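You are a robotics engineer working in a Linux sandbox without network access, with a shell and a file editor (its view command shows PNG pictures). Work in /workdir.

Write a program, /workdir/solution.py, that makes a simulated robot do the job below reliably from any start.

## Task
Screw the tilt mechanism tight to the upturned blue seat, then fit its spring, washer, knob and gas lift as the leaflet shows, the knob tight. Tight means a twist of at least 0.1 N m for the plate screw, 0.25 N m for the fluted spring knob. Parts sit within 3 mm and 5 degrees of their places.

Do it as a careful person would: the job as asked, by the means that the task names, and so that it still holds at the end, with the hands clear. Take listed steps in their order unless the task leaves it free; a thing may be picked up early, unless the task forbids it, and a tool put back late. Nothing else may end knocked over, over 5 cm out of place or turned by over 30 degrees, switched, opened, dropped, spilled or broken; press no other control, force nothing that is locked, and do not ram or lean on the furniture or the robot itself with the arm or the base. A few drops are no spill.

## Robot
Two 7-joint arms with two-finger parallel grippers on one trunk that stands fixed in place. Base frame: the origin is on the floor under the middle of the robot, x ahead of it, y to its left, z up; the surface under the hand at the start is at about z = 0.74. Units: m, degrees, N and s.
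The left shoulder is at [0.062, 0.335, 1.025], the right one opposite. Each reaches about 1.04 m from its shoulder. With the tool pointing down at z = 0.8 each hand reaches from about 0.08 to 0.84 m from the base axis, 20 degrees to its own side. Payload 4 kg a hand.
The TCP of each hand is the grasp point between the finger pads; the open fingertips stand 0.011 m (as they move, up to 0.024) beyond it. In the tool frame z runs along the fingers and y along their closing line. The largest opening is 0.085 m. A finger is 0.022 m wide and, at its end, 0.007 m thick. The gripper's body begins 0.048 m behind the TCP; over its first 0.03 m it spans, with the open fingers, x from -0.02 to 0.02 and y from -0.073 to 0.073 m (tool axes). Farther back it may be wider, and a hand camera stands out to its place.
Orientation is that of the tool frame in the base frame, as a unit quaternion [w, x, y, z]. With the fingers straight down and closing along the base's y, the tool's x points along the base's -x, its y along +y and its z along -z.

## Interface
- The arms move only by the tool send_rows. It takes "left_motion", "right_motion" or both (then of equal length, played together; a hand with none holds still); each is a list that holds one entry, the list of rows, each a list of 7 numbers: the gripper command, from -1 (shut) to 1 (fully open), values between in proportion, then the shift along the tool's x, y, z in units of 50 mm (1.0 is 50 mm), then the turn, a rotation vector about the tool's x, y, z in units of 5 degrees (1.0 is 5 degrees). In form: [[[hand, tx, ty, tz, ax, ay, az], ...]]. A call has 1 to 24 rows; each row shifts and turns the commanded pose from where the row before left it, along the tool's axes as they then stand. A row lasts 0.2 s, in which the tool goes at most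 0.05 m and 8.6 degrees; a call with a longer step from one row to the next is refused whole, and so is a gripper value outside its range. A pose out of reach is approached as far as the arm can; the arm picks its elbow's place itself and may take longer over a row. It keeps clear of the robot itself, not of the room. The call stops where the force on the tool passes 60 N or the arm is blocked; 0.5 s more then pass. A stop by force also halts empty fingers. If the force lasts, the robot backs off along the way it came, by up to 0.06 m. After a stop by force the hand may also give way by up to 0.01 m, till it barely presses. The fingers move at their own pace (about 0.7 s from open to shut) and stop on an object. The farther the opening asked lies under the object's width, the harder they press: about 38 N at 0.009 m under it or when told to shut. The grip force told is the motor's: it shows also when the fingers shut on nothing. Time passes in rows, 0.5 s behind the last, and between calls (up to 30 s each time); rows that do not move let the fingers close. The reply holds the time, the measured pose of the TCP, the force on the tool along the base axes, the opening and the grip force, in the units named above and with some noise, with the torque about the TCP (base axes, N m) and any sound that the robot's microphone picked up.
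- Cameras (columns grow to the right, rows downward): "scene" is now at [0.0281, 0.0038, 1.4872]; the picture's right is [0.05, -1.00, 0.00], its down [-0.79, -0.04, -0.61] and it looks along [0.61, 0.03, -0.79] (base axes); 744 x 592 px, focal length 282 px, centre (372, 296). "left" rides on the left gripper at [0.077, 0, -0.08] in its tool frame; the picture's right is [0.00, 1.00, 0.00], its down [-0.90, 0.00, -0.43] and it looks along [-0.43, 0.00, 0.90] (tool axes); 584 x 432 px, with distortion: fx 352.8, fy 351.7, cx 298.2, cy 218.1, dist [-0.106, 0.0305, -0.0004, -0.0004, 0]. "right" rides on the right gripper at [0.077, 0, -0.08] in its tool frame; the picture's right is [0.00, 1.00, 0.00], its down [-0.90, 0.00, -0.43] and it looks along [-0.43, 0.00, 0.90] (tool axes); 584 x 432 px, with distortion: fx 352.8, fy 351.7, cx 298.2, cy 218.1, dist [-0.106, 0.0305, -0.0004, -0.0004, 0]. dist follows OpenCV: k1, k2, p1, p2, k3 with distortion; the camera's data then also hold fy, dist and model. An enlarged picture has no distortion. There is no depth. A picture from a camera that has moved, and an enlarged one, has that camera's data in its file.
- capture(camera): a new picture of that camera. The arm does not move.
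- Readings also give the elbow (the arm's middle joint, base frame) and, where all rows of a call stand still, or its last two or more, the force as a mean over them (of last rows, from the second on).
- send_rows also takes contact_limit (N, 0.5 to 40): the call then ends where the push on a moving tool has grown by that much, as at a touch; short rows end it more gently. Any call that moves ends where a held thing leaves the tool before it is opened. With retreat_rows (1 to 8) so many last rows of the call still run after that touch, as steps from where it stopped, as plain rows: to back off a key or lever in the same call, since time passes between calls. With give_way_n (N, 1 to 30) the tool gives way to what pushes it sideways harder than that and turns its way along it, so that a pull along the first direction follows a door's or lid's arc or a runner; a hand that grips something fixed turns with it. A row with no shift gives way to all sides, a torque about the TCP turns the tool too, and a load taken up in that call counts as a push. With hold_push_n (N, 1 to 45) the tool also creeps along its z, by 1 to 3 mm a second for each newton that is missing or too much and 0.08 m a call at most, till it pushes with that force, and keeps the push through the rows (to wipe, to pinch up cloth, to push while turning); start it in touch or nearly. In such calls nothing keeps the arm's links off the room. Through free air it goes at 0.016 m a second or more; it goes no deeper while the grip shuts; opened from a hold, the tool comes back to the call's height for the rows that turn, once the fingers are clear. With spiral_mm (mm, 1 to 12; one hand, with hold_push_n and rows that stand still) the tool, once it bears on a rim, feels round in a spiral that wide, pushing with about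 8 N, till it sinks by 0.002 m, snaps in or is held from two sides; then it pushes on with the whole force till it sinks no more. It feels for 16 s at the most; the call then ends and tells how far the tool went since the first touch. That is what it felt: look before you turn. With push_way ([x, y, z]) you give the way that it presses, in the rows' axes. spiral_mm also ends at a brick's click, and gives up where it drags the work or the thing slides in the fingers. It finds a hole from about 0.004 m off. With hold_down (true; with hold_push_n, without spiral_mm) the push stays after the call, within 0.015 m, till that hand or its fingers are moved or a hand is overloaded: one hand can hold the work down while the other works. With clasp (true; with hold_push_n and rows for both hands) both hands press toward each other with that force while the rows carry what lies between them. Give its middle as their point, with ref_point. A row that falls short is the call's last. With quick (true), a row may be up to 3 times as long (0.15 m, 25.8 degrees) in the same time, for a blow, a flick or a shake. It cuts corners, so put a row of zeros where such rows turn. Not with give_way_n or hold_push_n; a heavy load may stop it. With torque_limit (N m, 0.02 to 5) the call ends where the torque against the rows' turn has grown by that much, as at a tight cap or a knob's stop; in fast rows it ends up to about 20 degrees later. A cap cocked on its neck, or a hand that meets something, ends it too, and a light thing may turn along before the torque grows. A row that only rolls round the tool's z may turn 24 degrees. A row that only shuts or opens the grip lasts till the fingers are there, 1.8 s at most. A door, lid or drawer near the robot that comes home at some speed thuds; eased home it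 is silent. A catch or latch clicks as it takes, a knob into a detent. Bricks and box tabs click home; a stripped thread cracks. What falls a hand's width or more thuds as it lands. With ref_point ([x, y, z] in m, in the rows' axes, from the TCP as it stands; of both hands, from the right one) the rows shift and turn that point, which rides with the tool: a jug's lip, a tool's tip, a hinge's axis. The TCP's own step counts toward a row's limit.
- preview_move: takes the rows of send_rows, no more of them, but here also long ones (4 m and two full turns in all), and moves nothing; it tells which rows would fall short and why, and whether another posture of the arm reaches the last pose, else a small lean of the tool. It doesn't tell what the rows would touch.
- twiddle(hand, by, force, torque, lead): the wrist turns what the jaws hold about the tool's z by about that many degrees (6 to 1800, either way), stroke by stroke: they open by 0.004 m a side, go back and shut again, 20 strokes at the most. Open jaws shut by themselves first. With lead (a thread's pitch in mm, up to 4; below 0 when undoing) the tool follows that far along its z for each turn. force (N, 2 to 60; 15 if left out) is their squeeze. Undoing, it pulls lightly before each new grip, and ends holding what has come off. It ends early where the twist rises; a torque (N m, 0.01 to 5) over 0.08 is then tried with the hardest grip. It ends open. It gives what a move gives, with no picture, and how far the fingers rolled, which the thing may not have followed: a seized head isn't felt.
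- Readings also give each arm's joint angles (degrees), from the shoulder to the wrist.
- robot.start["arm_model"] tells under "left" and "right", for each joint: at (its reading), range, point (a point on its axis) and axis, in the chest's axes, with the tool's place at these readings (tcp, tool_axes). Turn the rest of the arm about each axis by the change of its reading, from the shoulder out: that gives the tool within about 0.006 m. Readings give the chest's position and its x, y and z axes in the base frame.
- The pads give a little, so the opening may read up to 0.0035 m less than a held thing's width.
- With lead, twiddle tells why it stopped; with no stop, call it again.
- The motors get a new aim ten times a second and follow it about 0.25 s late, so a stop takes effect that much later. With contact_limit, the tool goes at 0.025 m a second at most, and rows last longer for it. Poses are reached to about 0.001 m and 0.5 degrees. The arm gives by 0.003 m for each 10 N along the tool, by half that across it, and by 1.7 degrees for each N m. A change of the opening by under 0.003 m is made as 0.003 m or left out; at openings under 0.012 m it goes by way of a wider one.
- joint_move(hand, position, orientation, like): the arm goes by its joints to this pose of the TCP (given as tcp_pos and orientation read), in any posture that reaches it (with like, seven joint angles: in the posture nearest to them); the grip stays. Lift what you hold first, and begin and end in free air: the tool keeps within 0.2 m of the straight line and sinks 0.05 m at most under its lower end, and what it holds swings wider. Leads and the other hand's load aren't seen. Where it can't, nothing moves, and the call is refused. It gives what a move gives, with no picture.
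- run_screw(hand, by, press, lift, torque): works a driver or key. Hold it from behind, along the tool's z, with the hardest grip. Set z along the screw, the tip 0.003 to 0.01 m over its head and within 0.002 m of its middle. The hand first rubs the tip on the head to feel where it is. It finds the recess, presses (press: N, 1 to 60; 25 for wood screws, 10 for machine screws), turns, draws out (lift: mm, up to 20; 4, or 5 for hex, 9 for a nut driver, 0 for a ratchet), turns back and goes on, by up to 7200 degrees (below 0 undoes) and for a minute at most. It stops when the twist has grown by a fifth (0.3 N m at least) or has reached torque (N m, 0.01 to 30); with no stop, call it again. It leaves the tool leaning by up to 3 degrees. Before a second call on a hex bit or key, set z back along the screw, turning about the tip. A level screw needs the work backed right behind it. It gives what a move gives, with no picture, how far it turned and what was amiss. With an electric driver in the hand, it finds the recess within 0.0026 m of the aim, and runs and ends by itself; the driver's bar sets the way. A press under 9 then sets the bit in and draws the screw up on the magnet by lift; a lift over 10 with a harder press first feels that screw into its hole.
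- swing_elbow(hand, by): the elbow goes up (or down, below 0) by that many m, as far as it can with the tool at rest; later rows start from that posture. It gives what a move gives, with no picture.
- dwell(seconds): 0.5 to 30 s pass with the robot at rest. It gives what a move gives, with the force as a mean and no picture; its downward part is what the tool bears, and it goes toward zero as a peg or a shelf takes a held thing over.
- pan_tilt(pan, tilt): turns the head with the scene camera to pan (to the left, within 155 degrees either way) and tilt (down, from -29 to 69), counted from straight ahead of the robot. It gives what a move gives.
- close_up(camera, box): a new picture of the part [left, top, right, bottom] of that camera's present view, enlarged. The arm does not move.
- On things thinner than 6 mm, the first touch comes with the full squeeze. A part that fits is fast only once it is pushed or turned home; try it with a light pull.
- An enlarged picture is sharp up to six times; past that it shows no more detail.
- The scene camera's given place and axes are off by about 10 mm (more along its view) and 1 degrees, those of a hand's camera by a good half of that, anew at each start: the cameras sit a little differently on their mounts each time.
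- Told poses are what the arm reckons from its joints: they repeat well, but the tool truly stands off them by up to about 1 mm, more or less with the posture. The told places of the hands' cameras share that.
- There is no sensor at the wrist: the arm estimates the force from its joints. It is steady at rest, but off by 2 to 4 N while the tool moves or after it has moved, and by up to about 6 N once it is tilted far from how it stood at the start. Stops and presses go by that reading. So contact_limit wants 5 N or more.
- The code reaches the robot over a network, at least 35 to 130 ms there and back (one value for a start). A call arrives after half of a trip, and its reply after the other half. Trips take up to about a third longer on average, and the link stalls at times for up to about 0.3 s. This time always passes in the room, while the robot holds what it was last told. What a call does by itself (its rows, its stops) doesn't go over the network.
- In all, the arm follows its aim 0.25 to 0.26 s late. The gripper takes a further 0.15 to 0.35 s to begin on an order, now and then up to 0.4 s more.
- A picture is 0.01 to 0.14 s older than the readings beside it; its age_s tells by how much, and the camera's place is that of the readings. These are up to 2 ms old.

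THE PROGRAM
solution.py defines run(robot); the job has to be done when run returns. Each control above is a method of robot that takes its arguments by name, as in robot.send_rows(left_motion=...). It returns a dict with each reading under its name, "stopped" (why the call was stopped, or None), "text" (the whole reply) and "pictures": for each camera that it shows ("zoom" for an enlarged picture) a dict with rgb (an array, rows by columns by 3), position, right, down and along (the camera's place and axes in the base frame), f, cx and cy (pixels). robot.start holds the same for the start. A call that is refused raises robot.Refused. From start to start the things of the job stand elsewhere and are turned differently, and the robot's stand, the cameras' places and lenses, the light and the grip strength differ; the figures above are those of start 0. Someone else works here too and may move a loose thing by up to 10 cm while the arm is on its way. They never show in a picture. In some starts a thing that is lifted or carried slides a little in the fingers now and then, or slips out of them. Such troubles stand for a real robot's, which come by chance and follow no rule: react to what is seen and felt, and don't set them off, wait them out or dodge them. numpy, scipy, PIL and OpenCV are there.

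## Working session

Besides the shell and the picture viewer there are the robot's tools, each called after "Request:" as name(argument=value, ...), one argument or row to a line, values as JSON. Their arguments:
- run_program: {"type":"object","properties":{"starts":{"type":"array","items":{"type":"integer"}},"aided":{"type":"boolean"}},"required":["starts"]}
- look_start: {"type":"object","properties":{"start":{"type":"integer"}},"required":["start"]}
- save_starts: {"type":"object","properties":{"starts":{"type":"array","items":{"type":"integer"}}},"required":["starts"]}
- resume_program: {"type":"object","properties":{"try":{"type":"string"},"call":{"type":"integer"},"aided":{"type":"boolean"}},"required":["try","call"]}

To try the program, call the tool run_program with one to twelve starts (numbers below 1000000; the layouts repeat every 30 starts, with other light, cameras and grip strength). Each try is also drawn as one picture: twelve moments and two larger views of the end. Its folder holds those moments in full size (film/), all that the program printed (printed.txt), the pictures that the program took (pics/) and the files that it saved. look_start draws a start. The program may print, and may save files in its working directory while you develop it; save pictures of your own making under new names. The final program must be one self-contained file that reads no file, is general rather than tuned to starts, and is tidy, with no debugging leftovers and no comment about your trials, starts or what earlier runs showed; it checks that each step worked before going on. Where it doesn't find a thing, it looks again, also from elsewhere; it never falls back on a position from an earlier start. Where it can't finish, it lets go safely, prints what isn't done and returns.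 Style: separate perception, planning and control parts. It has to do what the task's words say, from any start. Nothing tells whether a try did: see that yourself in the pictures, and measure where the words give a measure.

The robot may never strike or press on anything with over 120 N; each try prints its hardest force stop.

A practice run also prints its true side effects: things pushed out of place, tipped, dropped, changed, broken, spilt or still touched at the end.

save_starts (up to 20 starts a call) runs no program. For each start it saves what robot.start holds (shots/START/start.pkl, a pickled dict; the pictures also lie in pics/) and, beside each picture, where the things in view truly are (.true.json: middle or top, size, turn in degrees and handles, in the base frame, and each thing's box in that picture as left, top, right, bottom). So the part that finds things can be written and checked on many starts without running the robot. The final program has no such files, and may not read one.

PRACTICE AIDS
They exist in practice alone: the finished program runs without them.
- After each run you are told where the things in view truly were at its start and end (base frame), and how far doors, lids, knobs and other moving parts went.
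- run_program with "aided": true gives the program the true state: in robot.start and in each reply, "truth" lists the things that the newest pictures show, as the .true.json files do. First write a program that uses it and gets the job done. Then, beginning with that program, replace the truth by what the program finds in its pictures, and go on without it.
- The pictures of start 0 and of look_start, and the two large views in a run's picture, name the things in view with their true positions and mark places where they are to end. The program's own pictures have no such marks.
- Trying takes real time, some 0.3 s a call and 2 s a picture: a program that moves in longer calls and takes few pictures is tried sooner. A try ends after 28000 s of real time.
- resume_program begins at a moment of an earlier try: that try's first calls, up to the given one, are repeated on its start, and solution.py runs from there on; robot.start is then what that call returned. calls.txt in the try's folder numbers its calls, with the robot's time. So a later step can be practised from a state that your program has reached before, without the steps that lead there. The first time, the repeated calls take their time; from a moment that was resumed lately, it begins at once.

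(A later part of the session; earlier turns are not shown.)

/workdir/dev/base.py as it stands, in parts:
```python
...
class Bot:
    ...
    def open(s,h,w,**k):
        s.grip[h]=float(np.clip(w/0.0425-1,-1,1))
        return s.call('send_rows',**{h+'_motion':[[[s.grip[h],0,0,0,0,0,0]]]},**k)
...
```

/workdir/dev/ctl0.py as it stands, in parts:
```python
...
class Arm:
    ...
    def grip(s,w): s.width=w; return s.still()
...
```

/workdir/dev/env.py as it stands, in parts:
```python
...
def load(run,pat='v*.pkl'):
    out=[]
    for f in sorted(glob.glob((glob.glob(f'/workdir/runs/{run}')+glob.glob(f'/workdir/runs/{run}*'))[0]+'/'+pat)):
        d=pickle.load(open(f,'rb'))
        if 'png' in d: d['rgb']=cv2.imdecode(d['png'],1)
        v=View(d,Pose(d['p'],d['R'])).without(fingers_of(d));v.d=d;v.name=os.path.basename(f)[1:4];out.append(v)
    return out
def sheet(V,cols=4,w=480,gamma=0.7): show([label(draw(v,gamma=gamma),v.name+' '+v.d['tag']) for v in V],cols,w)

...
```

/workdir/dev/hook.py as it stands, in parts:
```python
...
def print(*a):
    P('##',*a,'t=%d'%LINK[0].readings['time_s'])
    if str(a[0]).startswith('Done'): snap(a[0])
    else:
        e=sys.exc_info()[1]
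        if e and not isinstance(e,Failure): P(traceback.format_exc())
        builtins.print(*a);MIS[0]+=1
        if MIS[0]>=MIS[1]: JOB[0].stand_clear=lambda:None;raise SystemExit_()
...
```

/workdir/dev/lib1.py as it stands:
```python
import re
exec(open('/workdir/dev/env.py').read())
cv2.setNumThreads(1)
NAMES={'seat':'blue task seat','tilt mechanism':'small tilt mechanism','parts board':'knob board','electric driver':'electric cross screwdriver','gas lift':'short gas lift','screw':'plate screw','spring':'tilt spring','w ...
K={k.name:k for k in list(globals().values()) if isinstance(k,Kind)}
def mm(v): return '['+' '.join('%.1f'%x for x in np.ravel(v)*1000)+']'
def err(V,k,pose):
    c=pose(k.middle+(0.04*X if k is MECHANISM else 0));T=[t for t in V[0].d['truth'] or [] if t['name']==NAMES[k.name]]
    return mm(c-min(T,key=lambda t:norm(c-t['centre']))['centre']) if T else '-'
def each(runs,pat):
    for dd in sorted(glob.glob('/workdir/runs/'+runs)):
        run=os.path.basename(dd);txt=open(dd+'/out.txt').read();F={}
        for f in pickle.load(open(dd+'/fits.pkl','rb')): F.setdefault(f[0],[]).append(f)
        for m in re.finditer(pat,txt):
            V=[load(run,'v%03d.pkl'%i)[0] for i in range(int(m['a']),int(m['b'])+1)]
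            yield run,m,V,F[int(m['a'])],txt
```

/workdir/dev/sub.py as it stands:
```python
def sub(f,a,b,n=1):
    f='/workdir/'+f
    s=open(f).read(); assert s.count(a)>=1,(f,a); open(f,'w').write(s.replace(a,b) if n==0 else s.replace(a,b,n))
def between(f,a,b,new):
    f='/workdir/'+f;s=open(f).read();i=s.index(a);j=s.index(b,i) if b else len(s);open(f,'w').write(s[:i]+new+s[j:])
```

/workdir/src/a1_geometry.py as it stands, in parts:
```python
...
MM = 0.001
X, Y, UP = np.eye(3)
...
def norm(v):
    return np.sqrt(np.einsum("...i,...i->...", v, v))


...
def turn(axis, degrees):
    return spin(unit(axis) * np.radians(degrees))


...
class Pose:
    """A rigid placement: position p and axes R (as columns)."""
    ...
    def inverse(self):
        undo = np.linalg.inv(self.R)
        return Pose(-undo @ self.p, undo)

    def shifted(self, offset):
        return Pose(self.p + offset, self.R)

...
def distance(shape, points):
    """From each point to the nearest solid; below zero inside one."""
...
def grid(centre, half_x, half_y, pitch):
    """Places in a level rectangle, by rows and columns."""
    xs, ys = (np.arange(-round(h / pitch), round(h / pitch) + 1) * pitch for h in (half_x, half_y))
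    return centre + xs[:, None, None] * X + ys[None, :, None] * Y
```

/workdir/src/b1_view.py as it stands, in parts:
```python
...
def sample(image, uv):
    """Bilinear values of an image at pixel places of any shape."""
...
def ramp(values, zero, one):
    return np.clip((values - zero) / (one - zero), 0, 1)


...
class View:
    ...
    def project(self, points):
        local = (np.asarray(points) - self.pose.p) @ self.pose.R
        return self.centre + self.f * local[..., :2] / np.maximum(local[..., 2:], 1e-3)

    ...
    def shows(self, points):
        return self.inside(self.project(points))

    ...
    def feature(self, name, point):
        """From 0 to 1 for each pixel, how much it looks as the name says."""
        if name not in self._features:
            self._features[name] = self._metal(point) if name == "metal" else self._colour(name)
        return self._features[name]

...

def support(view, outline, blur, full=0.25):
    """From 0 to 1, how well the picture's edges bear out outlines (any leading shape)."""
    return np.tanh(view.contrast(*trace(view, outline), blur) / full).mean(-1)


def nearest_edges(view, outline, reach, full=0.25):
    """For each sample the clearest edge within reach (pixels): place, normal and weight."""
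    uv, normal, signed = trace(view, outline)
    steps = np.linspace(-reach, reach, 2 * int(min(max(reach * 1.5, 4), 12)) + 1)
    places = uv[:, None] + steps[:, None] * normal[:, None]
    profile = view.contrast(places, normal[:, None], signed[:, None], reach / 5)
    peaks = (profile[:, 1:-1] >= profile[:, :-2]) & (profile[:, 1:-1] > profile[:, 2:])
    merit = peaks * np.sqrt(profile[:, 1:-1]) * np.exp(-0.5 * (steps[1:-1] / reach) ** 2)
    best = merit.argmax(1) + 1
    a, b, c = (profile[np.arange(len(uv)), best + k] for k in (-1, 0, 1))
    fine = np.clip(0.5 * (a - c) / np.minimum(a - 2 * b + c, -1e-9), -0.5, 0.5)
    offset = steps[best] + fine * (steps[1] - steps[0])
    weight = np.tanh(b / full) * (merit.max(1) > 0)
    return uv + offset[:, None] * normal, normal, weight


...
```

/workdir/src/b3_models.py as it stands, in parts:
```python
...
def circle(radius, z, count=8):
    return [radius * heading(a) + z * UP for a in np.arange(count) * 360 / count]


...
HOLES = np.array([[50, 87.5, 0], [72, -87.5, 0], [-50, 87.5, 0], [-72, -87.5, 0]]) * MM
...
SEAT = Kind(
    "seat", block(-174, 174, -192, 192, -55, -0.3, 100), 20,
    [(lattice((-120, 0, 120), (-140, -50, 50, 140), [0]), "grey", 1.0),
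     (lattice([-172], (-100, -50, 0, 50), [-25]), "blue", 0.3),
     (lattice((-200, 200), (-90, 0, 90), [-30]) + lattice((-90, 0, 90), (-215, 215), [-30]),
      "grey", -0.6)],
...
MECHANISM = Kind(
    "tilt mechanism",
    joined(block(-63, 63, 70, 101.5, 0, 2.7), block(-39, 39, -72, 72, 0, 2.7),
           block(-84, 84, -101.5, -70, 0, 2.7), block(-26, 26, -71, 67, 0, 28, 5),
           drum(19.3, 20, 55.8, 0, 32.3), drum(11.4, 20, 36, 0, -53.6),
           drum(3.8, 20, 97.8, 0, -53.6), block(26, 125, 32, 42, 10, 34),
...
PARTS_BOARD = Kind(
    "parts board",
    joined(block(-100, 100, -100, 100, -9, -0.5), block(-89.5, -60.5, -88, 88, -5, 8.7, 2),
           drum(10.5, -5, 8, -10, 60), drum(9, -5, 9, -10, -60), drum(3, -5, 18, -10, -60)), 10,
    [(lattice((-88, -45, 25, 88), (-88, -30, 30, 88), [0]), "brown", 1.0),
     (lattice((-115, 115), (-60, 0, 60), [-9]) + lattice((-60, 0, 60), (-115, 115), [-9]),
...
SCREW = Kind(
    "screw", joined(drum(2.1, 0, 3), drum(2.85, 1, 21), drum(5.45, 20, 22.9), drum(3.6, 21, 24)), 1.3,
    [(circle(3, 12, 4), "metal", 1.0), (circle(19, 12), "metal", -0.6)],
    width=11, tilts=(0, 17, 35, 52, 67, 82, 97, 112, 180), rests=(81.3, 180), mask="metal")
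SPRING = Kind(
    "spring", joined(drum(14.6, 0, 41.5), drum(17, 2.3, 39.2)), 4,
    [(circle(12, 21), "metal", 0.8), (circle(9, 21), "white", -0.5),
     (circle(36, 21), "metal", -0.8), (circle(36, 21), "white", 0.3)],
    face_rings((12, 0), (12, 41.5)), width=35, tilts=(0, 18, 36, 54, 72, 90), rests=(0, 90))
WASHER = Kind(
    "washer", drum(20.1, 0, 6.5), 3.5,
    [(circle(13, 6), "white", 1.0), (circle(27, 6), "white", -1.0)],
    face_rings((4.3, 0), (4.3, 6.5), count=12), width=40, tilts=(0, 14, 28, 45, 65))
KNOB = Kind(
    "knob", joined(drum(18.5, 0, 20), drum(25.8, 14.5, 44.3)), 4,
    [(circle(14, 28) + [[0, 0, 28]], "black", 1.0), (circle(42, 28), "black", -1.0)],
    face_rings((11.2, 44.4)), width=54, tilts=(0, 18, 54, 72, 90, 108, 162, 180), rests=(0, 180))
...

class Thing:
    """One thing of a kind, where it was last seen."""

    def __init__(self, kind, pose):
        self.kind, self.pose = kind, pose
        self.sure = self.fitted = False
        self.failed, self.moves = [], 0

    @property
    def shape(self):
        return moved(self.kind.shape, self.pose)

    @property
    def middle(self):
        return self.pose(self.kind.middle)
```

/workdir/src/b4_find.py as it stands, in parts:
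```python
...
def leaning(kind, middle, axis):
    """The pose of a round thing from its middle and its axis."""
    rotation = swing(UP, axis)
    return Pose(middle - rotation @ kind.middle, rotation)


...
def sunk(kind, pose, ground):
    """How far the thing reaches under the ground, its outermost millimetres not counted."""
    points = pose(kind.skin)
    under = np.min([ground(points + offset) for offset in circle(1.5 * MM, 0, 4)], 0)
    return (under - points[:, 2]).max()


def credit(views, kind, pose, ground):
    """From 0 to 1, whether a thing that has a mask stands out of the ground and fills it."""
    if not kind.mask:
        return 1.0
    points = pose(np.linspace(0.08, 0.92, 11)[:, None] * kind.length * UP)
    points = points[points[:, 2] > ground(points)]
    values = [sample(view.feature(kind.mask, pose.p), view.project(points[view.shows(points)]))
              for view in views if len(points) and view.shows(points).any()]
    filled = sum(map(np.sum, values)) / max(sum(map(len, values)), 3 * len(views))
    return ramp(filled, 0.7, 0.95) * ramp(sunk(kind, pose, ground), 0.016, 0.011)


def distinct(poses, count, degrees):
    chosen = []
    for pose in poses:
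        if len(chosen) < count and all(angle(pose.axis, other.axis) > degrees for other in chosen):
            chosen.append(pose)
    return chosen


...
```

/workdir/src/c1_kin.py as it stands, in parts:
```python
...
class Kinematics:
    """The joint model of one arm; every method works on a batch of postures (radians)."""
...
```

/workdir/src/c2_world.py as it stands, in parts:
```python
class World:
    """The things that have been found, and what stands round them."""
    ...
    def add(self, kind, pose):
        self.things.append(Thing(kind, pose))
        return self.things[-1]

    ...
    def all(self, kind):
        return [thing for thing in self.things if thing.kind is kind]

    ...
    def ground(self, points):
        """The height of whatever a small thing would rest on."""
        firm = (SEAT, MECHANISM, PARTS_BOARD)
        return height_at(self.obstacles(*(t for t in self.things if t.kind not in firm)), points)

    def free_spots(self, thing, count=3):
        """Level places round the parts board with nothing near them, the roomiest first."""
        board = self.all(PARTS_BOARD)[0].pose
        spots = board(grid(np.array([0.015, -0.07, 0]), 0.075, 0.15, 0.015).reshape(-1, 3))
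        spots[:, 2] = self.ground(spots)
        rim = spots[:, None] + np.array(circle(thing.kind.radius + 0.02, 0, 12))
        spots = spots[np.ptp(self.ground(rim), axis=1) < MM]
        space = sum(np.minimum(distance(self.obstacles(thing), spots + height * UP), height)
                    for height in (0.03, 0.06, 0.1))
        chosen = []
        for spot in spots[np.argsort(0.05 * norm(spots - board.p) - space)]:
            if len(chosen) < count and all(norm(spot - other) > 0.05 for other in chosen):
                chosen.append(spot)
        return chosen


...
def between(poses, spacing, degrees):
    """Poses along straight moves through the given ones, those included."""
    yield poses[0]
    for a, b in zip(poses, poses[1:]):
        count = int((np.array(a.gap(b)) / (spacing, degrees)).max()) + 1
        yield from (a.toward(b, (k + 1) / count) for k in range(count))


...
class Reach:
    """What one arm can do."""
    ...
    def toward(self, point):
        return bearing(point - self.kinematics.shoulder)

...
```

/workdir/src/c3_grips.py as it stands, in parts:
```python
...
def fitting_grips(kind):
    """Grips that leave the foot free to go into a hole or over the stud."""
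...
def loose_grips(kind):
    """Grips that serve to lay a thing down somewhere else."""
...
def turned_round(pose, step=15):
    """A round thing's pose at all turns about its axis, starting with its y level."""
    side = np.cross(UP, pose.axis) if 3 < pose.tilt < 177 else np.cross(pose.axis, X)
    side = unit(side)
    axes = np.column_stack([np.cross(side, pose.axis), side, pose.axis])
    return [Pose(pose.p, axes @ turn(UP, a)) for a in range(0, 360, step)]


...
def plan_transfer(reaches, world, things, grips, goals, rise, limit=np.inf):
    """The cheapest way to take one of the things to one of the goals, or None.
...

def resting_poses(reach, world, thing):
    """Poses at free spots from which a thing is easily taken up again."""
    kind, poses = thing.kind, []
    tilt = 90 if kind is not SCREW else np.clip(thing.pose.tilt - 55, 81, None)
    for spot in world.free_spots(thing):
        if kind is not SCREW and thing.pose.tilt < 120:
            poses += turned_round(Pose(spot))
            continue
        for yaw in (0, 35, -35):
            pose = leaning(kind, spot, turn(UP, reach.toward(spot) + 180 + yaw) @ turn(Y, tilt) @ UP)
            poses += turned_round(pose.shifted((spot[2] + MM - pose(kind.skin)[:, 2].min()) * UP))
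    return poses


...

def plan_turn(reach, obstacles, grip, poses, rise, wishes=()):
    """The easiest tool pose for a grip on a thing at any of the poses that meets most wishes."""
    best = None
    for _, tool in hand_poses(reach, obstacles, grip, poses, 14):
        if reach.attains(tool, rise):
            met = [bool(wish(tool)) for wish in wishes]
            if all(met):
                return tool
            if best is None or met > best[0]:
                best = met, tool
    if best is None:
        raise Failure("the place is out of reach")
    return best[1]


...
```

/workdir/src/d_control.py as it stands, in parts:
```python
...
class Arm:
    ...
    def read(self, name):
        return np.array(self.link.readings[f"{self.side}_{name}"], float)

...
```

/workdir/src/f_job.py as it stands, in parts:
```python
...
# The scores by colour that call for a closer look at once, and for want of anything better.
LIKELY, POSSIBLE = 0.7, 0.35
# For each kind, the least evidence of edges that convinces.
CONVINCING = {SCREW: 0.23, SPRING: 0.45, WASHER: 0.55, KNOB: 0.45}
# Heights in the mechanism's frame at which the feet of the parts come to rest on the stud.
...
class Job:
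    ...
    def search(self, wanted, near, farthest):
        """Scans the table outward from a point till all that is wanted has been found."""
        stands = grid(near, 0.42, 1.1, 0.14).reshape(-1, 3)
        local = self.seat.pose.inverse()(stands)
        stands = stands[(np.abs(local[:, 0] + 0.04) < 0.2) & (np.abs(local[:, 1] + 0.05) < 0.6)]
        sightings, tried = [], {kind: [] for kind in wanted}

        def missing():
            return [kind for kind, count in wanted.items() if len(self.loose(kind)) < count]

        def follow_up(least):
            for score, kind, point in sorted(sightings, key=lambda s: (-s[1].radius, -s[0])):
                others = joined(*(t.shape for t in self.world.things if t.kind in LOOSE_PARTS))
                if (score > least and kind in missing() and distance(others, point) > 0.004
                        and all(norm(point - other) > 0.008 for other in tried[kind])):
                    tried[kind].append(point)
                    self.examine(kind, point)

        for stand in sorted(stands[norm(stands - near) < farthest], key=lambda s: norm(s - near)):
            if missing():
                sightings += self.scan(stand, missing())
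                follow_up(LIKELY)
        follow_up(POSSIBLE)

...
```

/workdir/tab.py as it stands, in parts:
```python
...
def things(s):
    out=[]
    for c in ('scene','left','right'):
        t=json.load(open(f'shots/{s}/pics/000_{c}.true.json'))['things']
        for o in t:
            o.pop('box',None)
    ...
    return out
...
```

```bash
cd /workdir && cat > /tmp/a.py <<'EOF'
exec(open('/workdir/dev/lib1.py').read())
V=[load('044_start24','v%03d.pkl'%i)[0] for i in (274,275,279,318,321)]+[load('044_start26','v%03d.pkl'%i)[0] for i in (164,177,191,197)]
sheet(V,3,520)
EOF
python3 /tmp/a.py; cat src/a1_geometry.py | sed -n 1,222p | grep -v "^$" | head -190
```

```text
"""Assembles the tilt mechanism, its screws, spring, washer, knob and gas lift on a seat."""
import collections
import copy
import functools
import itertools
import cv2
import numpy as np
from scipy import ndimage, signal
from scipy.spatial.transform import Rotation
# ======================================================================================
# Geometry
# ======================================================================================
MM = 0.001
X, Y, UP = np.eye(3)
class Failure(Exception):
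    """A step of the job did not work."""
def norm(v):
    return np.sqrt(np.einsum("...i,...i->...", v, v))
def unit(v):
    return np.asarray(v, float) / norm(v)[..., None]
def spin(vector):
    return cv2.Rodrigues(np.array(vector, float))[0]
def turn(axis, degrees):
    return spin(unit(axis) * np.radians(degrees))
def rotvec(matrix):
    if np.ndim(matrix) == 2 and 1e-7 < 3 - np.trace(matrix) < 3.9:
        return cv2.Rodrigues(np.array(matrix, float))[0].ravel()
    return Rotation.from_matrix(matrix).as_rotvec()
def heading(degrees):
    return np.array([np.cos(np.radians(degrees)), np.sin(np.radians(degrees)), 0.0])
def bearing(v):
    return float(np.degrees(np.arctan2(v[1], v[0])))
def angle(a, b):
    return float(np.degrees(np.arccos(np.clip(unit(a) @ unit(b), -1, 1))))
def wrap(degrees, period=360.0):
    return (degrees + period / 2) % period - period / 2
def swing(a, b):
    """The smallest rotation that takes direction a to direction b."""
    axis = np.cross(unit(a), unit(b))
    if norm(axis) < 1e-9:
        return np.eye(3) if np.dot(a, b) > 0 else turn(across(a)[0], 180)
    return turn(axis, angle(a, b))
def across(axis):
    """Two unit vectors square to the axis and to each other."""
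    axis = unit(axis)
    u = unit(np.cross(axis, X if abs(axis[0]) < 0.8 else Y))
    return u, np.cross(axis, u)
def level(point, z):
    return np.array([point[0], point[1], z])
def tool_axes(yaw, pitch):
    """Fingers down, then swung by pitch toward the heading yaw; the camera trails them."""
    return turn(UP, yaw) @ np.diag([-1.0, 1.0, -1.0]) @ turn(Y, -pitch)
class Pose:
    """A rigid placement: position p and axes R (as columns)."""
    def __init__(self, p=(0, 0, 0), R=None):
        self.p = np.array(p, float)
        self.R = np.eye(3) if R is None else np.array(R, float)
    def __matmul__(self, other):
        return Pose(self.p + self.R @ other.p, self.R @ other.R)
    def __call__(self, points):
        return np.asarray(points, float) @ self.R.T + self.p
    def inverse(self):
        undo = np.linalg.inv(self.R)
        return Pose(-undo @ self.p, undo)
    def shifted(self, offset):
        return Pose(self.p + offset, self.R)
    def turned(self, rotation, about):
        return Pose(about + rotation @ (self.p - about), rotation @ self.R)
    def nudged(self, six):
        """This pose after a small shift and turn, both in its own axes."""
        return self @ Pose(six[:3], spin(six[3:6]))
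    def gap(self, other):
        """Distance (m) and angle (degrees) to another pose."""
        return norm(other.p - self.p), np.degrees(norm(rotvec(self.R.T @ other.R)))
    def toward(self, other, share):
        return Pose(self.p + share * (other.p - self.p),
                    self.R @ spin(share * rotvec(self.R.T @ other.R)))
    @property
    def axis(self):
        return self.R[:, 2]
    @property
    def yaw(self):
        return bearing(self.R[:, 0])
    @property
    def tilt(self):
        return angle(self.axis, UP)
    def levelled(self):
        return Pose(self.p, swing(self.axis, UP) @ self.R)
# A shape is an array with a row for each of its solids: middle, axes, half sizes and the
# radius of the upright edges. Solids are entered in mm.
def block(x0, x1, y0, y1, z0, z1, rounding=0.0):
    low, high = np.array([[x0, y0, z0], [x1, y1, z1]]) * MM
    return np.r_[(low + high) / 2, np.eye(3).ravel(), np.abs(high - low) / 2, rounding * MM][None]
def drum(radius, z0, z1, x=0.0, y=0.0):
    return block(x - radius, x + radius, y - radius, y + radius, z0, z1, radius)
def joined(*shapes):
    return np.vstack([np.zeros((0, 16)), *shapes])
def moved(shape, pose):
    axes = pose.R @ shape[:, 3:12].reshape(-1, 3, 3)
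    return np.hstack([pose(shape[:, :3]), axes.reshape(-1, 9), shape[:, 12:]])
def grown(shape, margin):
    return shape + np.r_[np.zeros(12), np.full(4, margin)]
def distance(shape, points):
    """From each point to the nearest solid; below zero inside one."""
    flat = np.asarray(points, np.float32).reshape(-1, 3)
    nearest = np.full(len(flat), np.inf, np.float32)
    shape = shape.astype(np.float32)
    axes, rounding = shape[:, 3:12].reshape(-1, 3, 3).transpose(2, 0, 1), shape[:, 15:]
    for first in range(0, len(flat) if len(shape) else 0, 2000):
        chunk = flat[first:first + 2000].T
        x, y, z = (np.abs(way @ chunk - (way * shape[:, :3]).sum(1)[:, None]) - half[:, None]
                   for way, half in zip(axes, shape[:, 12:15].T))
        x, y = x + rounding, y + rounding
        side = (np.sqrt(np.maximum(x, 0) ** 2 + np.maximum(y, 0) ** 2)
                + np.minimum(np.maximum(x, y), 0) - rounding)
        nearest[first:first + 2000] = (np.sqrt(np.maximum(side, 0) ** 2 + np.maximum(z, 0) ** 2)
                                       + np.minimum(np.maximum(side, z), 0)).min(0)
    return nearest.reshape(np.shape(points)[:-1])
def skin(shape, spacing):
    """Points on the faces and edges of the solids, at most spacing apart."""
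    parts = []
    for row in shape:
        half, rounding = row[12:15], row[15]
        ticks = [np.linspace(-h, h, int(2 * h / spacing) + 2) for h in half]
        grid = np.array(list(itertools.product(*ticks)))
        grid = grid[(np.abs(grid) > half - 1e-9).any(1)]
        core = np.clip(grid[:, :2], rounding - half[:2], half[:2] - rounding)
        beyond = grid[:, :2] - core
        grid[:, :2] = core + beyond * np.minimum(rounding / (norm(beyond) + 1e-12), 1)[:, None]
        parts.append(Pose(row[:3], row[3:12].reshape(3, 3))(grid))
    return np.vstack(parts)
def rims(solid):
    """Points round the top and the foot of a solid, enough to span it."""
    half, rounding = solid[12:15], solid[15]
    ways = np.array([heading(a) for a in np.arange(11.25, 360, 22.5)])
    rim = np.sign(ways) * (half - rounding) + rounding * ways
    return Pose(solid[:3], solid[3:12].reshape(3, 3))(np.vstack([rim + half[2] * UP, rim - half[2] * UP]))
def hidden(shape, points, eye):
    """Whether the shape stands between the eye and each point."""
    steps = np.r_[np.geomspace(0.004, 0.12, 10), np.linspace(0.14, 0.95, 24)][:, None, None]
    return distance(shape, points + steps * (eye - points)).min(0) < -0.15 * MM
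def height_at(shape, points):
    """The top of the highest level solid over or under each point."""
    top = np.zeros(np.shape(points)[:-1])
    for row in shape:
        over = distance(row[None], points * [1, 1, 0] + row[2] * UP) <= 0
        top = np.maximum(top, over * (row[2] + row[14]))
    return top
def grid(centre, half_x, half_y, pitch):
    """Places in a level rectangle, by rows and columns."""
    xs, ys = (np.arange(-round(h / pitch), round(h / pitch) + 1) * pitch for h in (half_x, half_y))
    return centre + xs[:, None, None] * X + ys[None, :, None] * Y
```

View /workdir/pics/s.png

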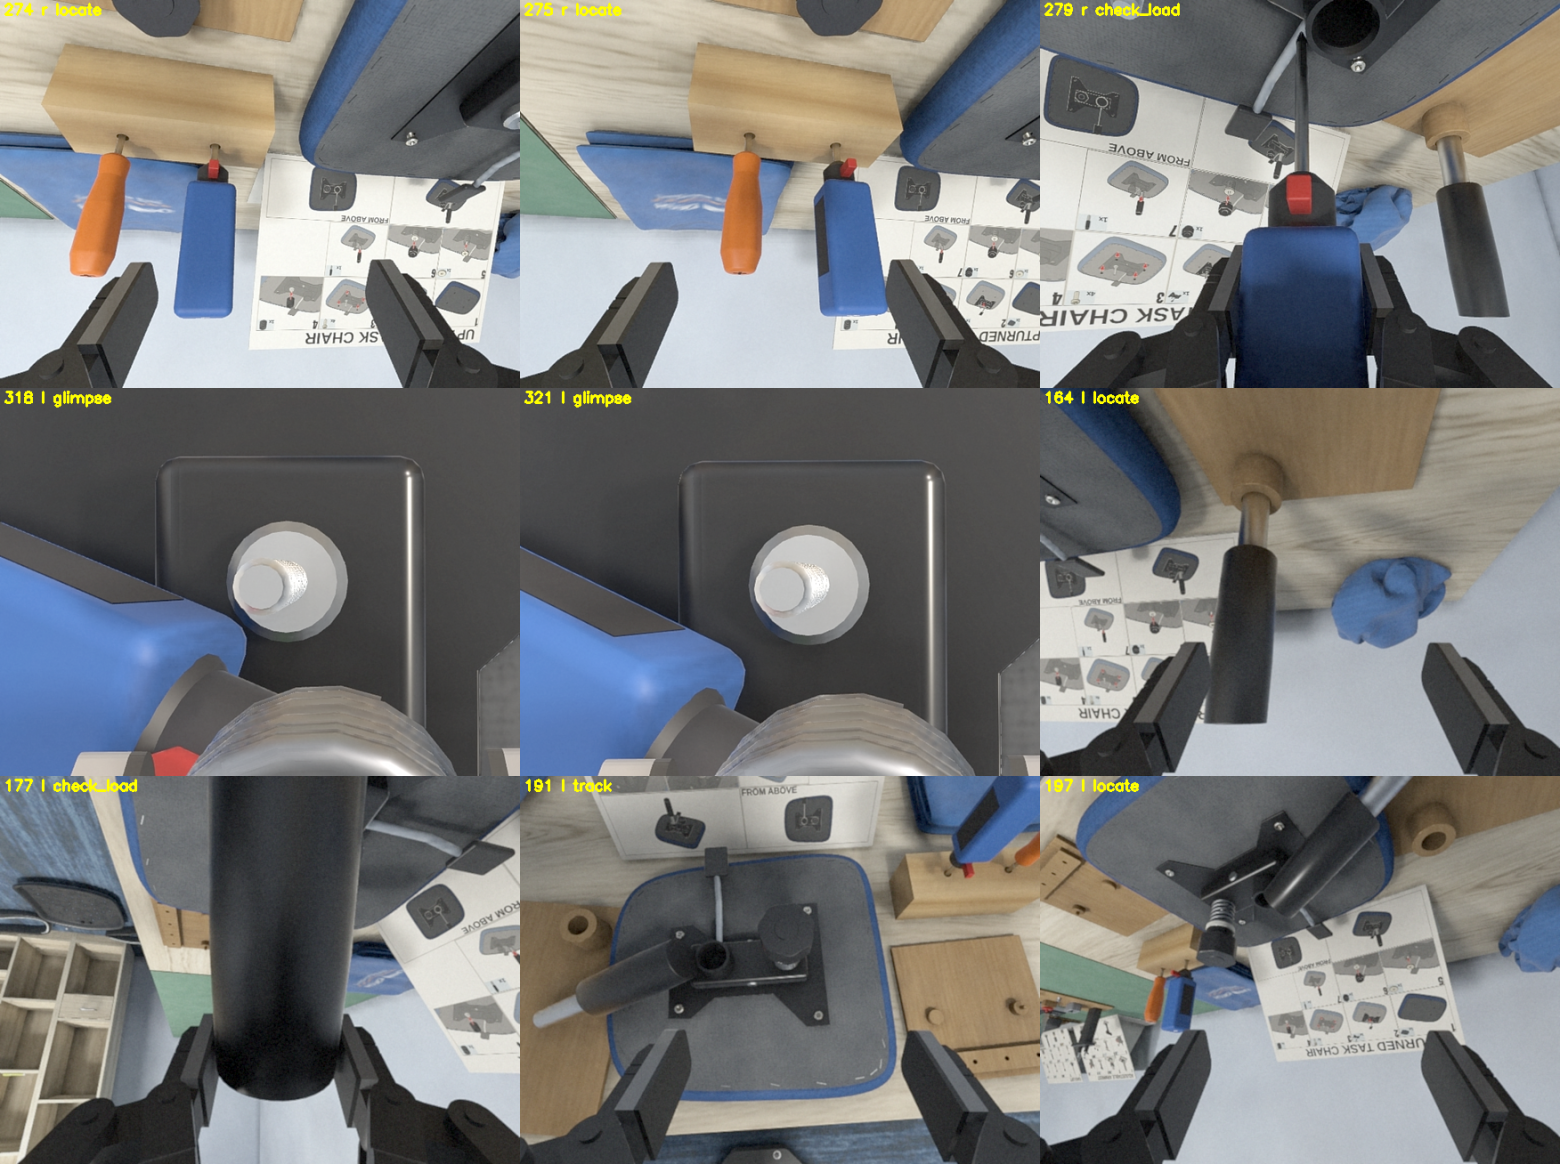

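```bash
cd /workdir && cat > /tmp/e.py <<'EOF'
exec(open('/workdir/dev/sub.py').read())
# E
between('src/b4_find.py','def credit(','def distinct(','''def credit(views, kind, pose, ground):
    """From 0 to 1, whether a thing that has a mask stands out of the ground, fills it and no more."""
    if not kind.mask:
        return 1.0

    def masked(points):
        return np.concatenate([
            sample(view.feature(kind.mask, pose.p), view.project(points))[view.shows(points)]
            for view in views])

    axis = pose(np.linspace(0.08, 0.92, 11)[:, None] * kind.length * UP)
    inside = np.minimum(masked(axis[axis[:, 2] > ground(axis)]) / 0.75, 1)
    outside = masked(pose(kind.middle + np.array(circle(0.8 * kind.width, MM, 12))))
    return (ramp(inside.sum() / max(len(inside), 3 * len(views)), 0.7, 0.95)
            * ramp(outside.sum() / max(len(outside), 1), 0.8, 0.5)
            * ramp(sunk(kind, pose, ground), 0.016, 0.011))


''')
sub('src/f_job.py','LIKELY, POSSIBLE = 0.7, 0.35','LIKELY, POSSIBLE = {SCREW: 0.7, SPRING: 0.7, WASHER: 0.6, KNOB: 0.7}, 0.35')
sub('src/f_job.py','SCREW: 0.23,','SCREW: 0.25,')
sub('src/f_job.py','''        def follow_up(least):''','''        def follow_up(thoroughly):''')
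sub('src/f_job.py','''                if (score > least and kind in missing() and distance(others, point) > 0.004
''','''                if (score > (POSSIBLE if thoroughly else LIKELY[kind])
                        and kind in missing() and distance(others, point) > 0.004
''')
sub('src/f_job.py','follow_up(LIKELY)','follow_up(False)')
sub('src/f_job.py','follow_up(POSSIBLE)','follow_up(True)')
between('src/b1_view.py','def support(','def nearest_edges(','')
# D
between('src/c2_world.py','    def free_spots(','        spots[:, 2] = self.ground','''    def free_spots(self, thing, site, count=3):
        """Level places on or round the seat or the parts board with nothing near, the roomiest first."""
        site, (middle, half_x, half_y) = self.all(site)[0].pose, SPARE_ROOM[site]
        spots = site(grid(np.array(middle), half_x, half_y, 0.015).reshape(-1, 3))
''')
sub('src/c2_world.py','norm(spots - board.p)','norm(spots - site.p)')
sub('src/b3_models.py','''

class Thing:''','''# Where a small thing may be laid down: the middle and the half sizes of a patch in each frame.
SPARE_ROOM = {PARTS_BOARD: ((0.015, -0.07, 0), 0.075, 0.15), SEAT: ((-0.115, 0, 0), 0, 0.06)}


class Thing:''')
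between('src/c3_grips.py','def resting_poses(','def plan_turn(','''def resting_poses(reach, world, thing, site):
    """Poses at free spots from which an arm can easily take a thing up again."""
    kind, poses = thing.kind, []
    tilt = 90 if kind is not SCREW else np.clip(thing.pose.tilt - 55, 81, None)
    for spot in world.free_spots(thing, site):
        if kind is not SCREW and thing.pose.tilt < 120:
            poses.append(Pose(spot))
            continue
        for yaw in (0, 35, -35):
            pose = leaning(kind, spot, turn(UP, reach.toward(spot) + 180 + yaw) @ turn(Y, tilt) @ UP)
            poses.append(pose.shifted((spot[2] + MM - pose(kind.skin)[:, 2].min()) * UP))
    return poses


def plan_fitting(reaches, world, things, goal, rise):
    """The next move toward having one of the things at the goal (or None), and whether it is the last.

    A thing that cannot go there directly is first laid down by the parts board, where it can be
    taken better; if that has not helped, at a place from which the goal is known to be in reach.
    """
    kind = things[0].kind

    def to_goal(choice):
        return plan_transfer(reaches, world, choice, fitting_grips(kind), turned_round(goal), rise)

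    def to_rest(thing, poses):
        return plan_transfer(reaches, world, [thing], loose_grips(kind) + fitting_grips(kind),
                             [turned for pose in poses for turned in turned_round(pose)], 0.012)

    direct = to_goal(things)
    if direct and direct.cost < 4.5 + direct.thing.moves:
        return direct, True
    for thing, site in itertools.product([thing for thing in things if thing.moves], SPARE_ROOM):
        onward = to_goal([Thing(kind, pose) for reach in reaches.values()
                          for pose in resting_poses(reach, world, thing, site)])
        plan = onward and onward.cost < 3.5 + thing.moves and to_rest(thing, [onward.thing.pose])
        if plan:
            return plan, False
    plans = [to_rest(thing, resting_poses(reaches["right"], world, thing, PARTS_BOARD))
             for thing in things if thing.moves <= min(other.moves for other in things) + 1]
    if any(plans):
        return min(filter(None, plans), key=lambda plan: plan.cost + plan.thing.moves), False
    return direct, True


''')
EOF
python3 /tmp/e.py; cat > dev/n14.py <<'EOF'
exec(open('/workdir/dev/lib1.py').read())
run='044_start24'
d=pickle.load(open(f'/workdir/runs/{run}/snap629.pkl','rb'));w=World()
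for n,p,R,a,b,c in d['things']: t=w.add(K[n],Pose(p,R));t.sure=a
w.fixtures=d['fixtures']
st=pickle.load(open('/workdir/shots/24/start.pkl','rb'))
chest=Pose(st['chest position'],np.array(st['chest axes']).T)
R={s:Reach(Kinematics(st['arm_model'][s],chest)) for s in('left','right')}
mech=w.all(MECHANISM)[0]
for hole in (0,1,2,3):
  import copy as cp
  saved=[(t,t.pose,t.moves) for t in w.things]
  for it in range(5):
    t0=time.time();S=w.all(SCREW)[:3]
    plan,final=plan_fitting(R,w,S,Pose(mech.pose(HOLES[hole]-0.006*UP)),0.024)
    print(hole,plan.side,mm(plan.thing.middle),final,'%.1f'%plan.cost,mm(plan.leave.p),'%.1fs'%(time.time()-t0),flush=True)
    if final: break
    plan.thing.pose=plan.leave@plan.grip.tool.inverse();plan.thing.moves+=1
  for t,p,m in saved: t.pose,t.moves=p,m
EOF
python3 dev/n14.py
```

```text
0 right [725.9 -282.4 752.7] False 1.1 [575.9 -401.5 769.1] 4.7s
0 right [587.9 -395.0 745.5] False 0.8 [585.4 -391.6 768.9] 5.5s
0 left [587.9 -395.0 745.5] True 3.0 [755.2 183.8 826.8] 0.8s
1 right [725.9 -282.4 752.7] False 1.1 [575.9 -401.5 769.1] 4.0s
1 right [587.9 -395.0 745.5] True 3.2 [775.6 8.1 825.4] 0.5s
2 right [725.9 -282.4 752.7] False 1.1 [575.9 -401.5 769.1] 4.0s
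2 right [587.9 -395.0 745.5] True 3.1 [656.7 179.8 825.4] 0.6s
3 right [725.9 -282.4 752.7] False 1.1 [575.9 -401.5 769.1] 4.6s
3 right [587.9 -395.0 745.5] True 2.9 [637.2 1.1 823.8] 0.5s
```

```bash
cd /workdir && python3 - <<'EOF'
exec(open('/workdir/dev/sub.py').read())
sub('src/b3_models.py','SPARE_ROOM = {PARTS_BOARD: ((0.015, -0.07, 0), 0.075, 0.15), SEAT: ((-0.115, 0, 0), 0, 0.06)}','SPARE_ROOM = {SEAT: ((-0.115, 0, 0), 0, 0.06), PARTS_BOARD: ((0.015, -0.07, 0), 0.075, 0.15)}')
EOF
python3 dev/n14.py | head -3; cat dev/dry_stubs.py; cat dev/dryall.sh; sed -n 1,200p dev/dry.py
```

```text
0 right [725.9 -282.4 752.7] False 1.1 [575.9 -401.5 769.1] 4.2s
0 right [587.9 -395.0 745.5] False 1.2 [601.3 153.9 824.2] 4.2s
0 left [603.5 163.8 800.2] True 2.8 [760.3 206.6 825.4] 0.6s
Arm.calibrate=lambda s:True
def _round(V,k,m,*a,**kw):
    t=nearest_true(k,m);return Pose(t.pose.p,t.pose.R),0.8*(norm(t.middle-m)<.02)
def _likely(V,k,places,rot,count=1,apart=3):
    c=places.mean((0,1));h=np.ptp(places.reshape(-1,3),axis=0)/2
    return [(Pose(t.middle-k.middle,t.pose.R) if k in LOOSE_PARTS and 0 else Pose(t.middle-k.middle) if k in LOOSE_PARTS else Pose(t.pose.p,t.pose.R),0.9) for t in TRUE if t.kind is k and (k not in LOOSE_PARTS or (np.abs(t.middle-c)[:2]<=h[:2]).all())]
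def _near(V,o,p,*a):
    if o is head_edges:
        t=nearest_true(SCREW,p.p);return Pose(level(t.pose.p,.778 if getattr(t,'tight',0) else .783)),0.7*(norm(t.pose.p-p.p)<.01)
    return p,0.7
stub('find_level',lambda V,k,g,*a,**kw:(nearest_true(k,g.p).pose.shifted(0),0.8));stub('find_round',_round);stub('likely_poses',_likely)
stub('find_near',_near);stub('find_held',lambda v,k,p,pv:(p,0.6))
stub('find_flat',lambda V,g,o,*a:(nearest_true(SEAT if o is insert_edges else MECHANISM,g.p).pose.shifted(0),0.8))
_tr=Worker.travel
def _travel(s,goal,then=()):
    try: return _tr(s,goal,then)
    except Failure as e:
        if VERB:
            f=sys._getframe(1);builtins.print('   travel failed in',f.f_code.co_name,f.f_back.f_code.co_name,e,'from',s.arm.pose.p,s.arm.pose.axis,np.degrees(s.arm.posture).round(),'to',goal.p,goal.axis,'strain',[round(s.reach.strain(p),2) for p in [s.arm.pose,goal,*then]][:6],'room',round(room(s.obstacles,s.cloud,s.arm.pose),4),round(room(s.obstacles,s.cloud,goal),4))
        if '-x' in sys.argv: sys.exit()
        raise
Worker.travel=_travel
G['find_weave']=lambda *a:TRUE[0].pose.shifted(0)
_gl=Worker.glimpse
def _glimpse(s,*a):
    r=_gl(s,*a)
    if not r: builtins.print(S,'no glimpse for',s.load.kind.name)
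    return r
Worker.glimpse=_glimpse
_wi=Worker.wind
def _wind(s,*a):
    r=_wi(s,*a)
    if VERB and not r: builtins.print(S,'wind',r,robot.strokes,[t.pose.p for t in TRUE if t.kind in (KNOB,WASHER,SPRING)],s.world.all(KNOB)[0].pose.p)
    return r
Worker.wind=_wind
#!/bin/bash
cd /workdir; rm -f /tmp/dry/*; L=${@:-0 1 2 3 4 5 6 7 8 9 10 11 12 13 15 16 17 18 19 20 21 22 23 24 25 26 27 28 29}
echo $L | tr ' ' '\n' | xargs -P2 -I{} sh -c 'timeout 200 python3 dev/dry.py {} -v > /tmp/dry/{}.txt 2>&1'
cd /tmp/dry; for f in $(ls | sort -n); do grep -v "Done\|plan \|^  File\|^    [a-z~^]" $f | cut -c1-150 | awk '!s[substr($0,1,40)]++' | head -4; done
# kinematic dry run: usage dry.py start [-v]
import os;os.environ['OMP_NUM_THREADS']=os.environ['OPENBLAS_NUM_THREADS']='1'
import pickle,sys,glob,json,time,traceback,builtins
for _f in sorted(glob.glob('/workdir/src/[a-z]*.py')): exec(compile(open(_f).read(),_f,'exec'))
cv2.setNumThreads(1);np.set_printoptions(precision=3,suppress=True,linewidth=170)
S=int(sys.argv[1]);VERB='-v' in sys.argv;REAL='-r' in sys.argv
ST=pickle.load(open(f'/workdir/shots/{S}/start.pkl','rb'))
def layout(s):
    f=f'/workdir/dev/lay_{s}.pkl'
    if os.path.exists(f): return pickle.load(open(f,'rb'))
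    T={}
    if os.path.exists(f'/workdir/runs/022_start{s}'): T=pickle.load(open(f'/workdir/runs/022_start{s}/truth.pkl','rb'))
    else:
        J=json.load(open(f'/workdir/shots/{s}/pics/000_scene.true.json'));J=J if isinstance(J,list) else J['things']
        for t in J: T.setdefault(t['name'],[]).append(t)
    seat=np.array(T['blue task seat'][0]['centre'])
    def g(n,off,z,d):
        if n not in T: return Pose(level(seat+[*d,0],z))
        t=T[n][0];R=turn(UP,wrap(t['yaw']+90));return Pose(level(np.array(t['centre'])+R@np.array(off),z),R)
    L=[(SEAT,g('blue task seat',[0,0,0],.795,0)),(MECHANISM,g('small tilt mechanism',[-.04,0,0],.749,(-.08,.333))),(GAS_LIFT,g('short gas lift',[0,0,0],.749,(.105,.28))),(PARTS_BOARD,g('knob board',[0,0,0],.749,(-.07,-.325))),(DRIVER,g('electric cross screwdriver',[0,0,0],.746,(.109,-.282)))]
    w=World()
    for k,p in L: w.add(k,p)
    K={k.name:k for k in(SCREW,SPRING,WASHER,KNOB)}
    if os.path.exists(f'/workdir/dev/cache_{s}.pkl'): L+=[(K[n],Pose(p,R)) for n,p,R in pickle.load(open(f'/workdir/dev/cache_{s}.pkl','rb'))]
    else:
        rng=np.random.default_rng(s)
        for kind,name in((KNOB,'fluted spring knob'),(SPRING,'tilt spring'),(WASHER,'spring washer'),(SCREW,'plate screw')):
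            for t in T.get(name,[]):
                P=[leaning(kind,np.array(t['centre']),turn(UP,a)@turn(Y,t['tilt'])@UP) for a in rng.uniform(0,360,60)]
                d=np.array([distance(w.obstacles(),p(kind.skin)).min() for p in P])
                p=P[int(np.argmax(np.minimum(d,-0.0005)))];L.append((kind,p));w.add(kind,p)
    L=[(k.name,p.p,p.R) for k,p in L];pickle.dump(L,open(f,'wb'));return L
KINDS={k.name:k for k in list(globals().values()) if isinstance(k,Kind)}
TRUE=[Thing(KINDS[n],Pose(p,R)) for n,p,R in layout(S)]
def nearest_true(kind,p): return min([t for t in TRUE if t.kind is kind],key=lambda t:norm(t.middle-p))
class Fake:
    class Refused(Exception): pass
    def __init__(s):
        s.start={k:v for k,v in ST.items()};s.t=0;s.n=0;s.pics=0;s.jm=0
        ch=Pose(ST['chest position'],np.array(ST['chest axes']).T)
        s.K={h:Kinematics(ST['arm_model'][h],ch) for h in('left','right')};s.q={h:np.radians(ST[h+'_joint angles'])[None] for h in s.K}
        s.op={h:0.085 for h in s.K};s.hold={h:None for h in s.K};s.torque=0;s.strokes=0
        s.pose={h:Pose(*[x[0] for x in s.K[h].forward(s.q[h])[:2]]) for h in s.K}
    def reply(s,stopped=None,text=''):
        s.n+=1;o=dict(ST,stopped=stopped,text=text,time_s=s.t)
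        for h,p in s.pose.items():
            o.update({h+'_tcp_pos':p.p.tolist(),h+'_orientation':np.roll(Rotation.from_matrix(p.R).as_quat(),1).tolist(),h+'_opening':s.op[h],h+'_joint angles':np.degrees(s.q[h][0]).tolist(),h+'_wrist_torque':[0,0,s.torque],h+'_contact_force':[0,0,0]})
        return o
    def steps(s,k):
        h='left' if 'left_motion' in k else 'right';rows=k[h+'_motion'][0];assert 0<len(rows)<=24
        return h,rows,[Pose(np.array(r[1:4])*.05,spin(np.radians(np.array(r[4:])*5))) for r in rows]
    def follow(s,h,q,P):
        K=s.K[h]
        for pose in list(between(P,.03,6))[1:]:
            for it in range(25):
                near=np.minimum(q-K.low,K.high-q)[0];q,e=K.step(q,pose.p,pose.R[None],freedom=np.where(near<.05,.02,1)*(JOINT_FREEDOM if it<3 else 1));q=np.clip(q,K.low,K.high)
                if e[0]<3e-4: break
            if e[0]>3e-3: return q,False
        return q,True
    def preview_move(s,**k):
        h,rows,st=s.steps(k);P=[s.pose[h]];s.n+=1
        for x in st: P.append(P[-1]@x)
        return dict(text='ok' if s.follow(h,s.q[h],P)[1] else 'would fall short')
    def send_rows(s,**k):
        h,rows,st=s.steps(k);s.t+=0.5;stopped=None
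        for r,x in zip(rows,st):
            assert norm(x.p)<=0.0501 and np.degrees(norm(rotvec(x.R)))<=8.6 or norm(x.p)<1e-4,('row too long',r)
            if 'torque_limit' in k and s.torque: break
            s.t+=0.2;want=(r[0]+1)/2*.085;H=s.hold[h]
            if H and want>H[2]+.001:
                if H[0].kind is KNOB and H[0].pose.p[2]>.86: s.torque=0
                s.hold[h]=H=None
            if not H and want<s.op[h]-.002:
                t=min(TRUE[1:3]+TRUE[4:],key=lambda t:distance(t.shape,s.pose[h](np.array([[a,0,b] for a in(-.008,0,.008) for b in(0,.01,.018)]))).min())
                loc=s.pose[h].inverse()(t.pose(skin(t.kind.shape,.002 if t.kind.radius<.05 else .005)));pr=pad_rear(max(want,t.kind.width))
                loc=loc[(np.abs(loc[:,0])<.011)&(loc[:,2]>pr)&(loc[:,2]<pr+PAD_LENGTH)&(np.abs(loc[:,1])<s.op[h]/2+.001)]
                if len(loc):
                    wd=0.058 if t.kind is MECHANISM else np.ptp(loc[:,1])
                    if wd>want: s.hold[h]=H=(t,s.pose[h].inverse()@t.pose,wd)
                    if t.kind is KNOB and t.pose.p[2]>.86: s.strokes+=1;s.torque=1.0*(s.strokes>3)
            s.op[h]=H[2] if H else want
            new=s.pose[h]@x;q,c=s.follow(h,s.q[h],[s.pose[h],new])
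            if not c: builtins.print('  !! short',h,new.p,np.degrees(q));break
            if H and 'contact_limit' in k and new.p[2]<s.pose[h].p[2]:
                t=H[0];p=new@H[1];w=World();w.things=[u for u in TRUE if u is not t];m=TRUE[1].pose;rest=None
                low=p(t.kind.skin);low=low[low[:,2].argmin()]
                rest={MECHANISM:height_at(TRUE[0].shape,p.p)+.0003,DRIVER:.746 if p.p[1]<TRUE[0].pose.p[1]-.2 else .80,GAS_LIFT:.823}.get(t.kind)
                if rest is None: rest=.795+ON_STUD[t.kind] if t.kind in ON_STUD and norm((p.p-m(STUD_TOP))[:2])<.004 else .783 if t.kind is SCREW and norm((m(HOLES)-p.p)[:,:2]).min()<.003 else w.ground(low)
                if low[2]<rest: new=new.shifted((rest-low[2])*UP);stopped='touch'
            s.q[h],s.pose[h]=q,new
            if H: H[0].pose=new@H[1]
            if stopped: break
        if 'hold_push_n' in k and H and H[0].kind is DRIVER: nearest_true(SCREW,H[0].pose.p).tight=1
        if 'torque_limit' in k and s.torque: stopped='torque'
        return s.reply(stopped,'heard: click' if 'hold_push_n' in k else '')
    def joint_move(s,hand,position,orientation,like):
        s.q[hand]=np.radians(like)[None];s.pose[hand]=Pose(position,Rotation.from_quat(np.roll(orientation,-1)).as_matrix());s.t+=5;s.jm+=1
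        if s.hold[hand]: s.hold[hand][0].pose=s.pose[hand]@s.hold[hand][1]
        return s.reply()
    def dwell(s,seconds): s.t+=seconds;return s.reply()
    def pic(s,camera):
        if camera=='scene': return ST['pictures']['scene']
        c=s.pose[camera]@MOUNT
        return dict(rgb=NOISE,position=c.p,right=c.R[:,0],down=c.R[:,1],along=c.R[:,2],f=352.*NOISE.shape[1]/584,cx=NOISE.shape[1]/2,cy=NOISE.shape[0]/2)
    def capture(s,camera): s.pics+=1;return dict(s.reply(),pictures={camera:s.pic(camera)})
    def close_up(s,camera,box): s.pics+=1;s.n+=1;return dict(pictures={'zoom':s.pic(camera)},text='')
NOISE=np.random.default_rng(0).integers(60,90,(432,584,3) if REAL else (22,30,3)).astype(np.uint8)
G=globals();robot=Fake()
def stub(name,f):
    real=G[name]
    def g(*a,**k):
        if REAL: real(*a,**k)
        return f(*a,**k)
    G[name]=g
exec(open('/workdir/dev/dry_stubs.py').read())
def print(*a):
    if VERB or not str(a[0]).startswith('Done'): builtins.print(S,*a,'[t=%d n=%d cpu=%d]'%(robot.t,robot.n,time.process_time()),flush=True)
_pf=plan_fitting
def plan_fitting(*a):
    r=_pf(*a)
    if VERB: print('  plan',r[0].side,r[0].thing.kind.name,round(r[0].thing.pose.tilt),r[1],round(r[0].cost,1),'w',round(r[0].grip.width*1000))
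    return r
if '-p' in sys.argv:
    import cProfile,pstats;cProfile.run('run(robot)','/tmp/prof');pstats.Stats('/tmp/prof').sort_stats('cumtime').print_stats(32)
else: run(robot)
print('END pics',robot.pics,'joint moves',robot.jm)Traceback (most recent call last):
  File "/workdir/dev/n14.py", line 16, in <module>
    print(hole,plan.side,mm(plan.thing.middle),final,'%.1f'%plan.cost,mm(plan.leave.p),'%.1fs'%(time.time()-t0),flush=True)
    ~~~~~^^^^^^^^^^^^^^^^^^^^^^^^^^^^^^^^^^^^^^^^^^^^^^^^^^^^^^^^^^^^^^^^^^^^^^^^^^^^^^^^^^^^^^^^^^^^^^^^^^^^^^^^^^^^^^^^^^
BrokenPipeError: [Errno 32] Broken pipe
Exception ignored on flushing sys.stdout:
BrokenPipeError: [Errno 32] Broken pipe
```

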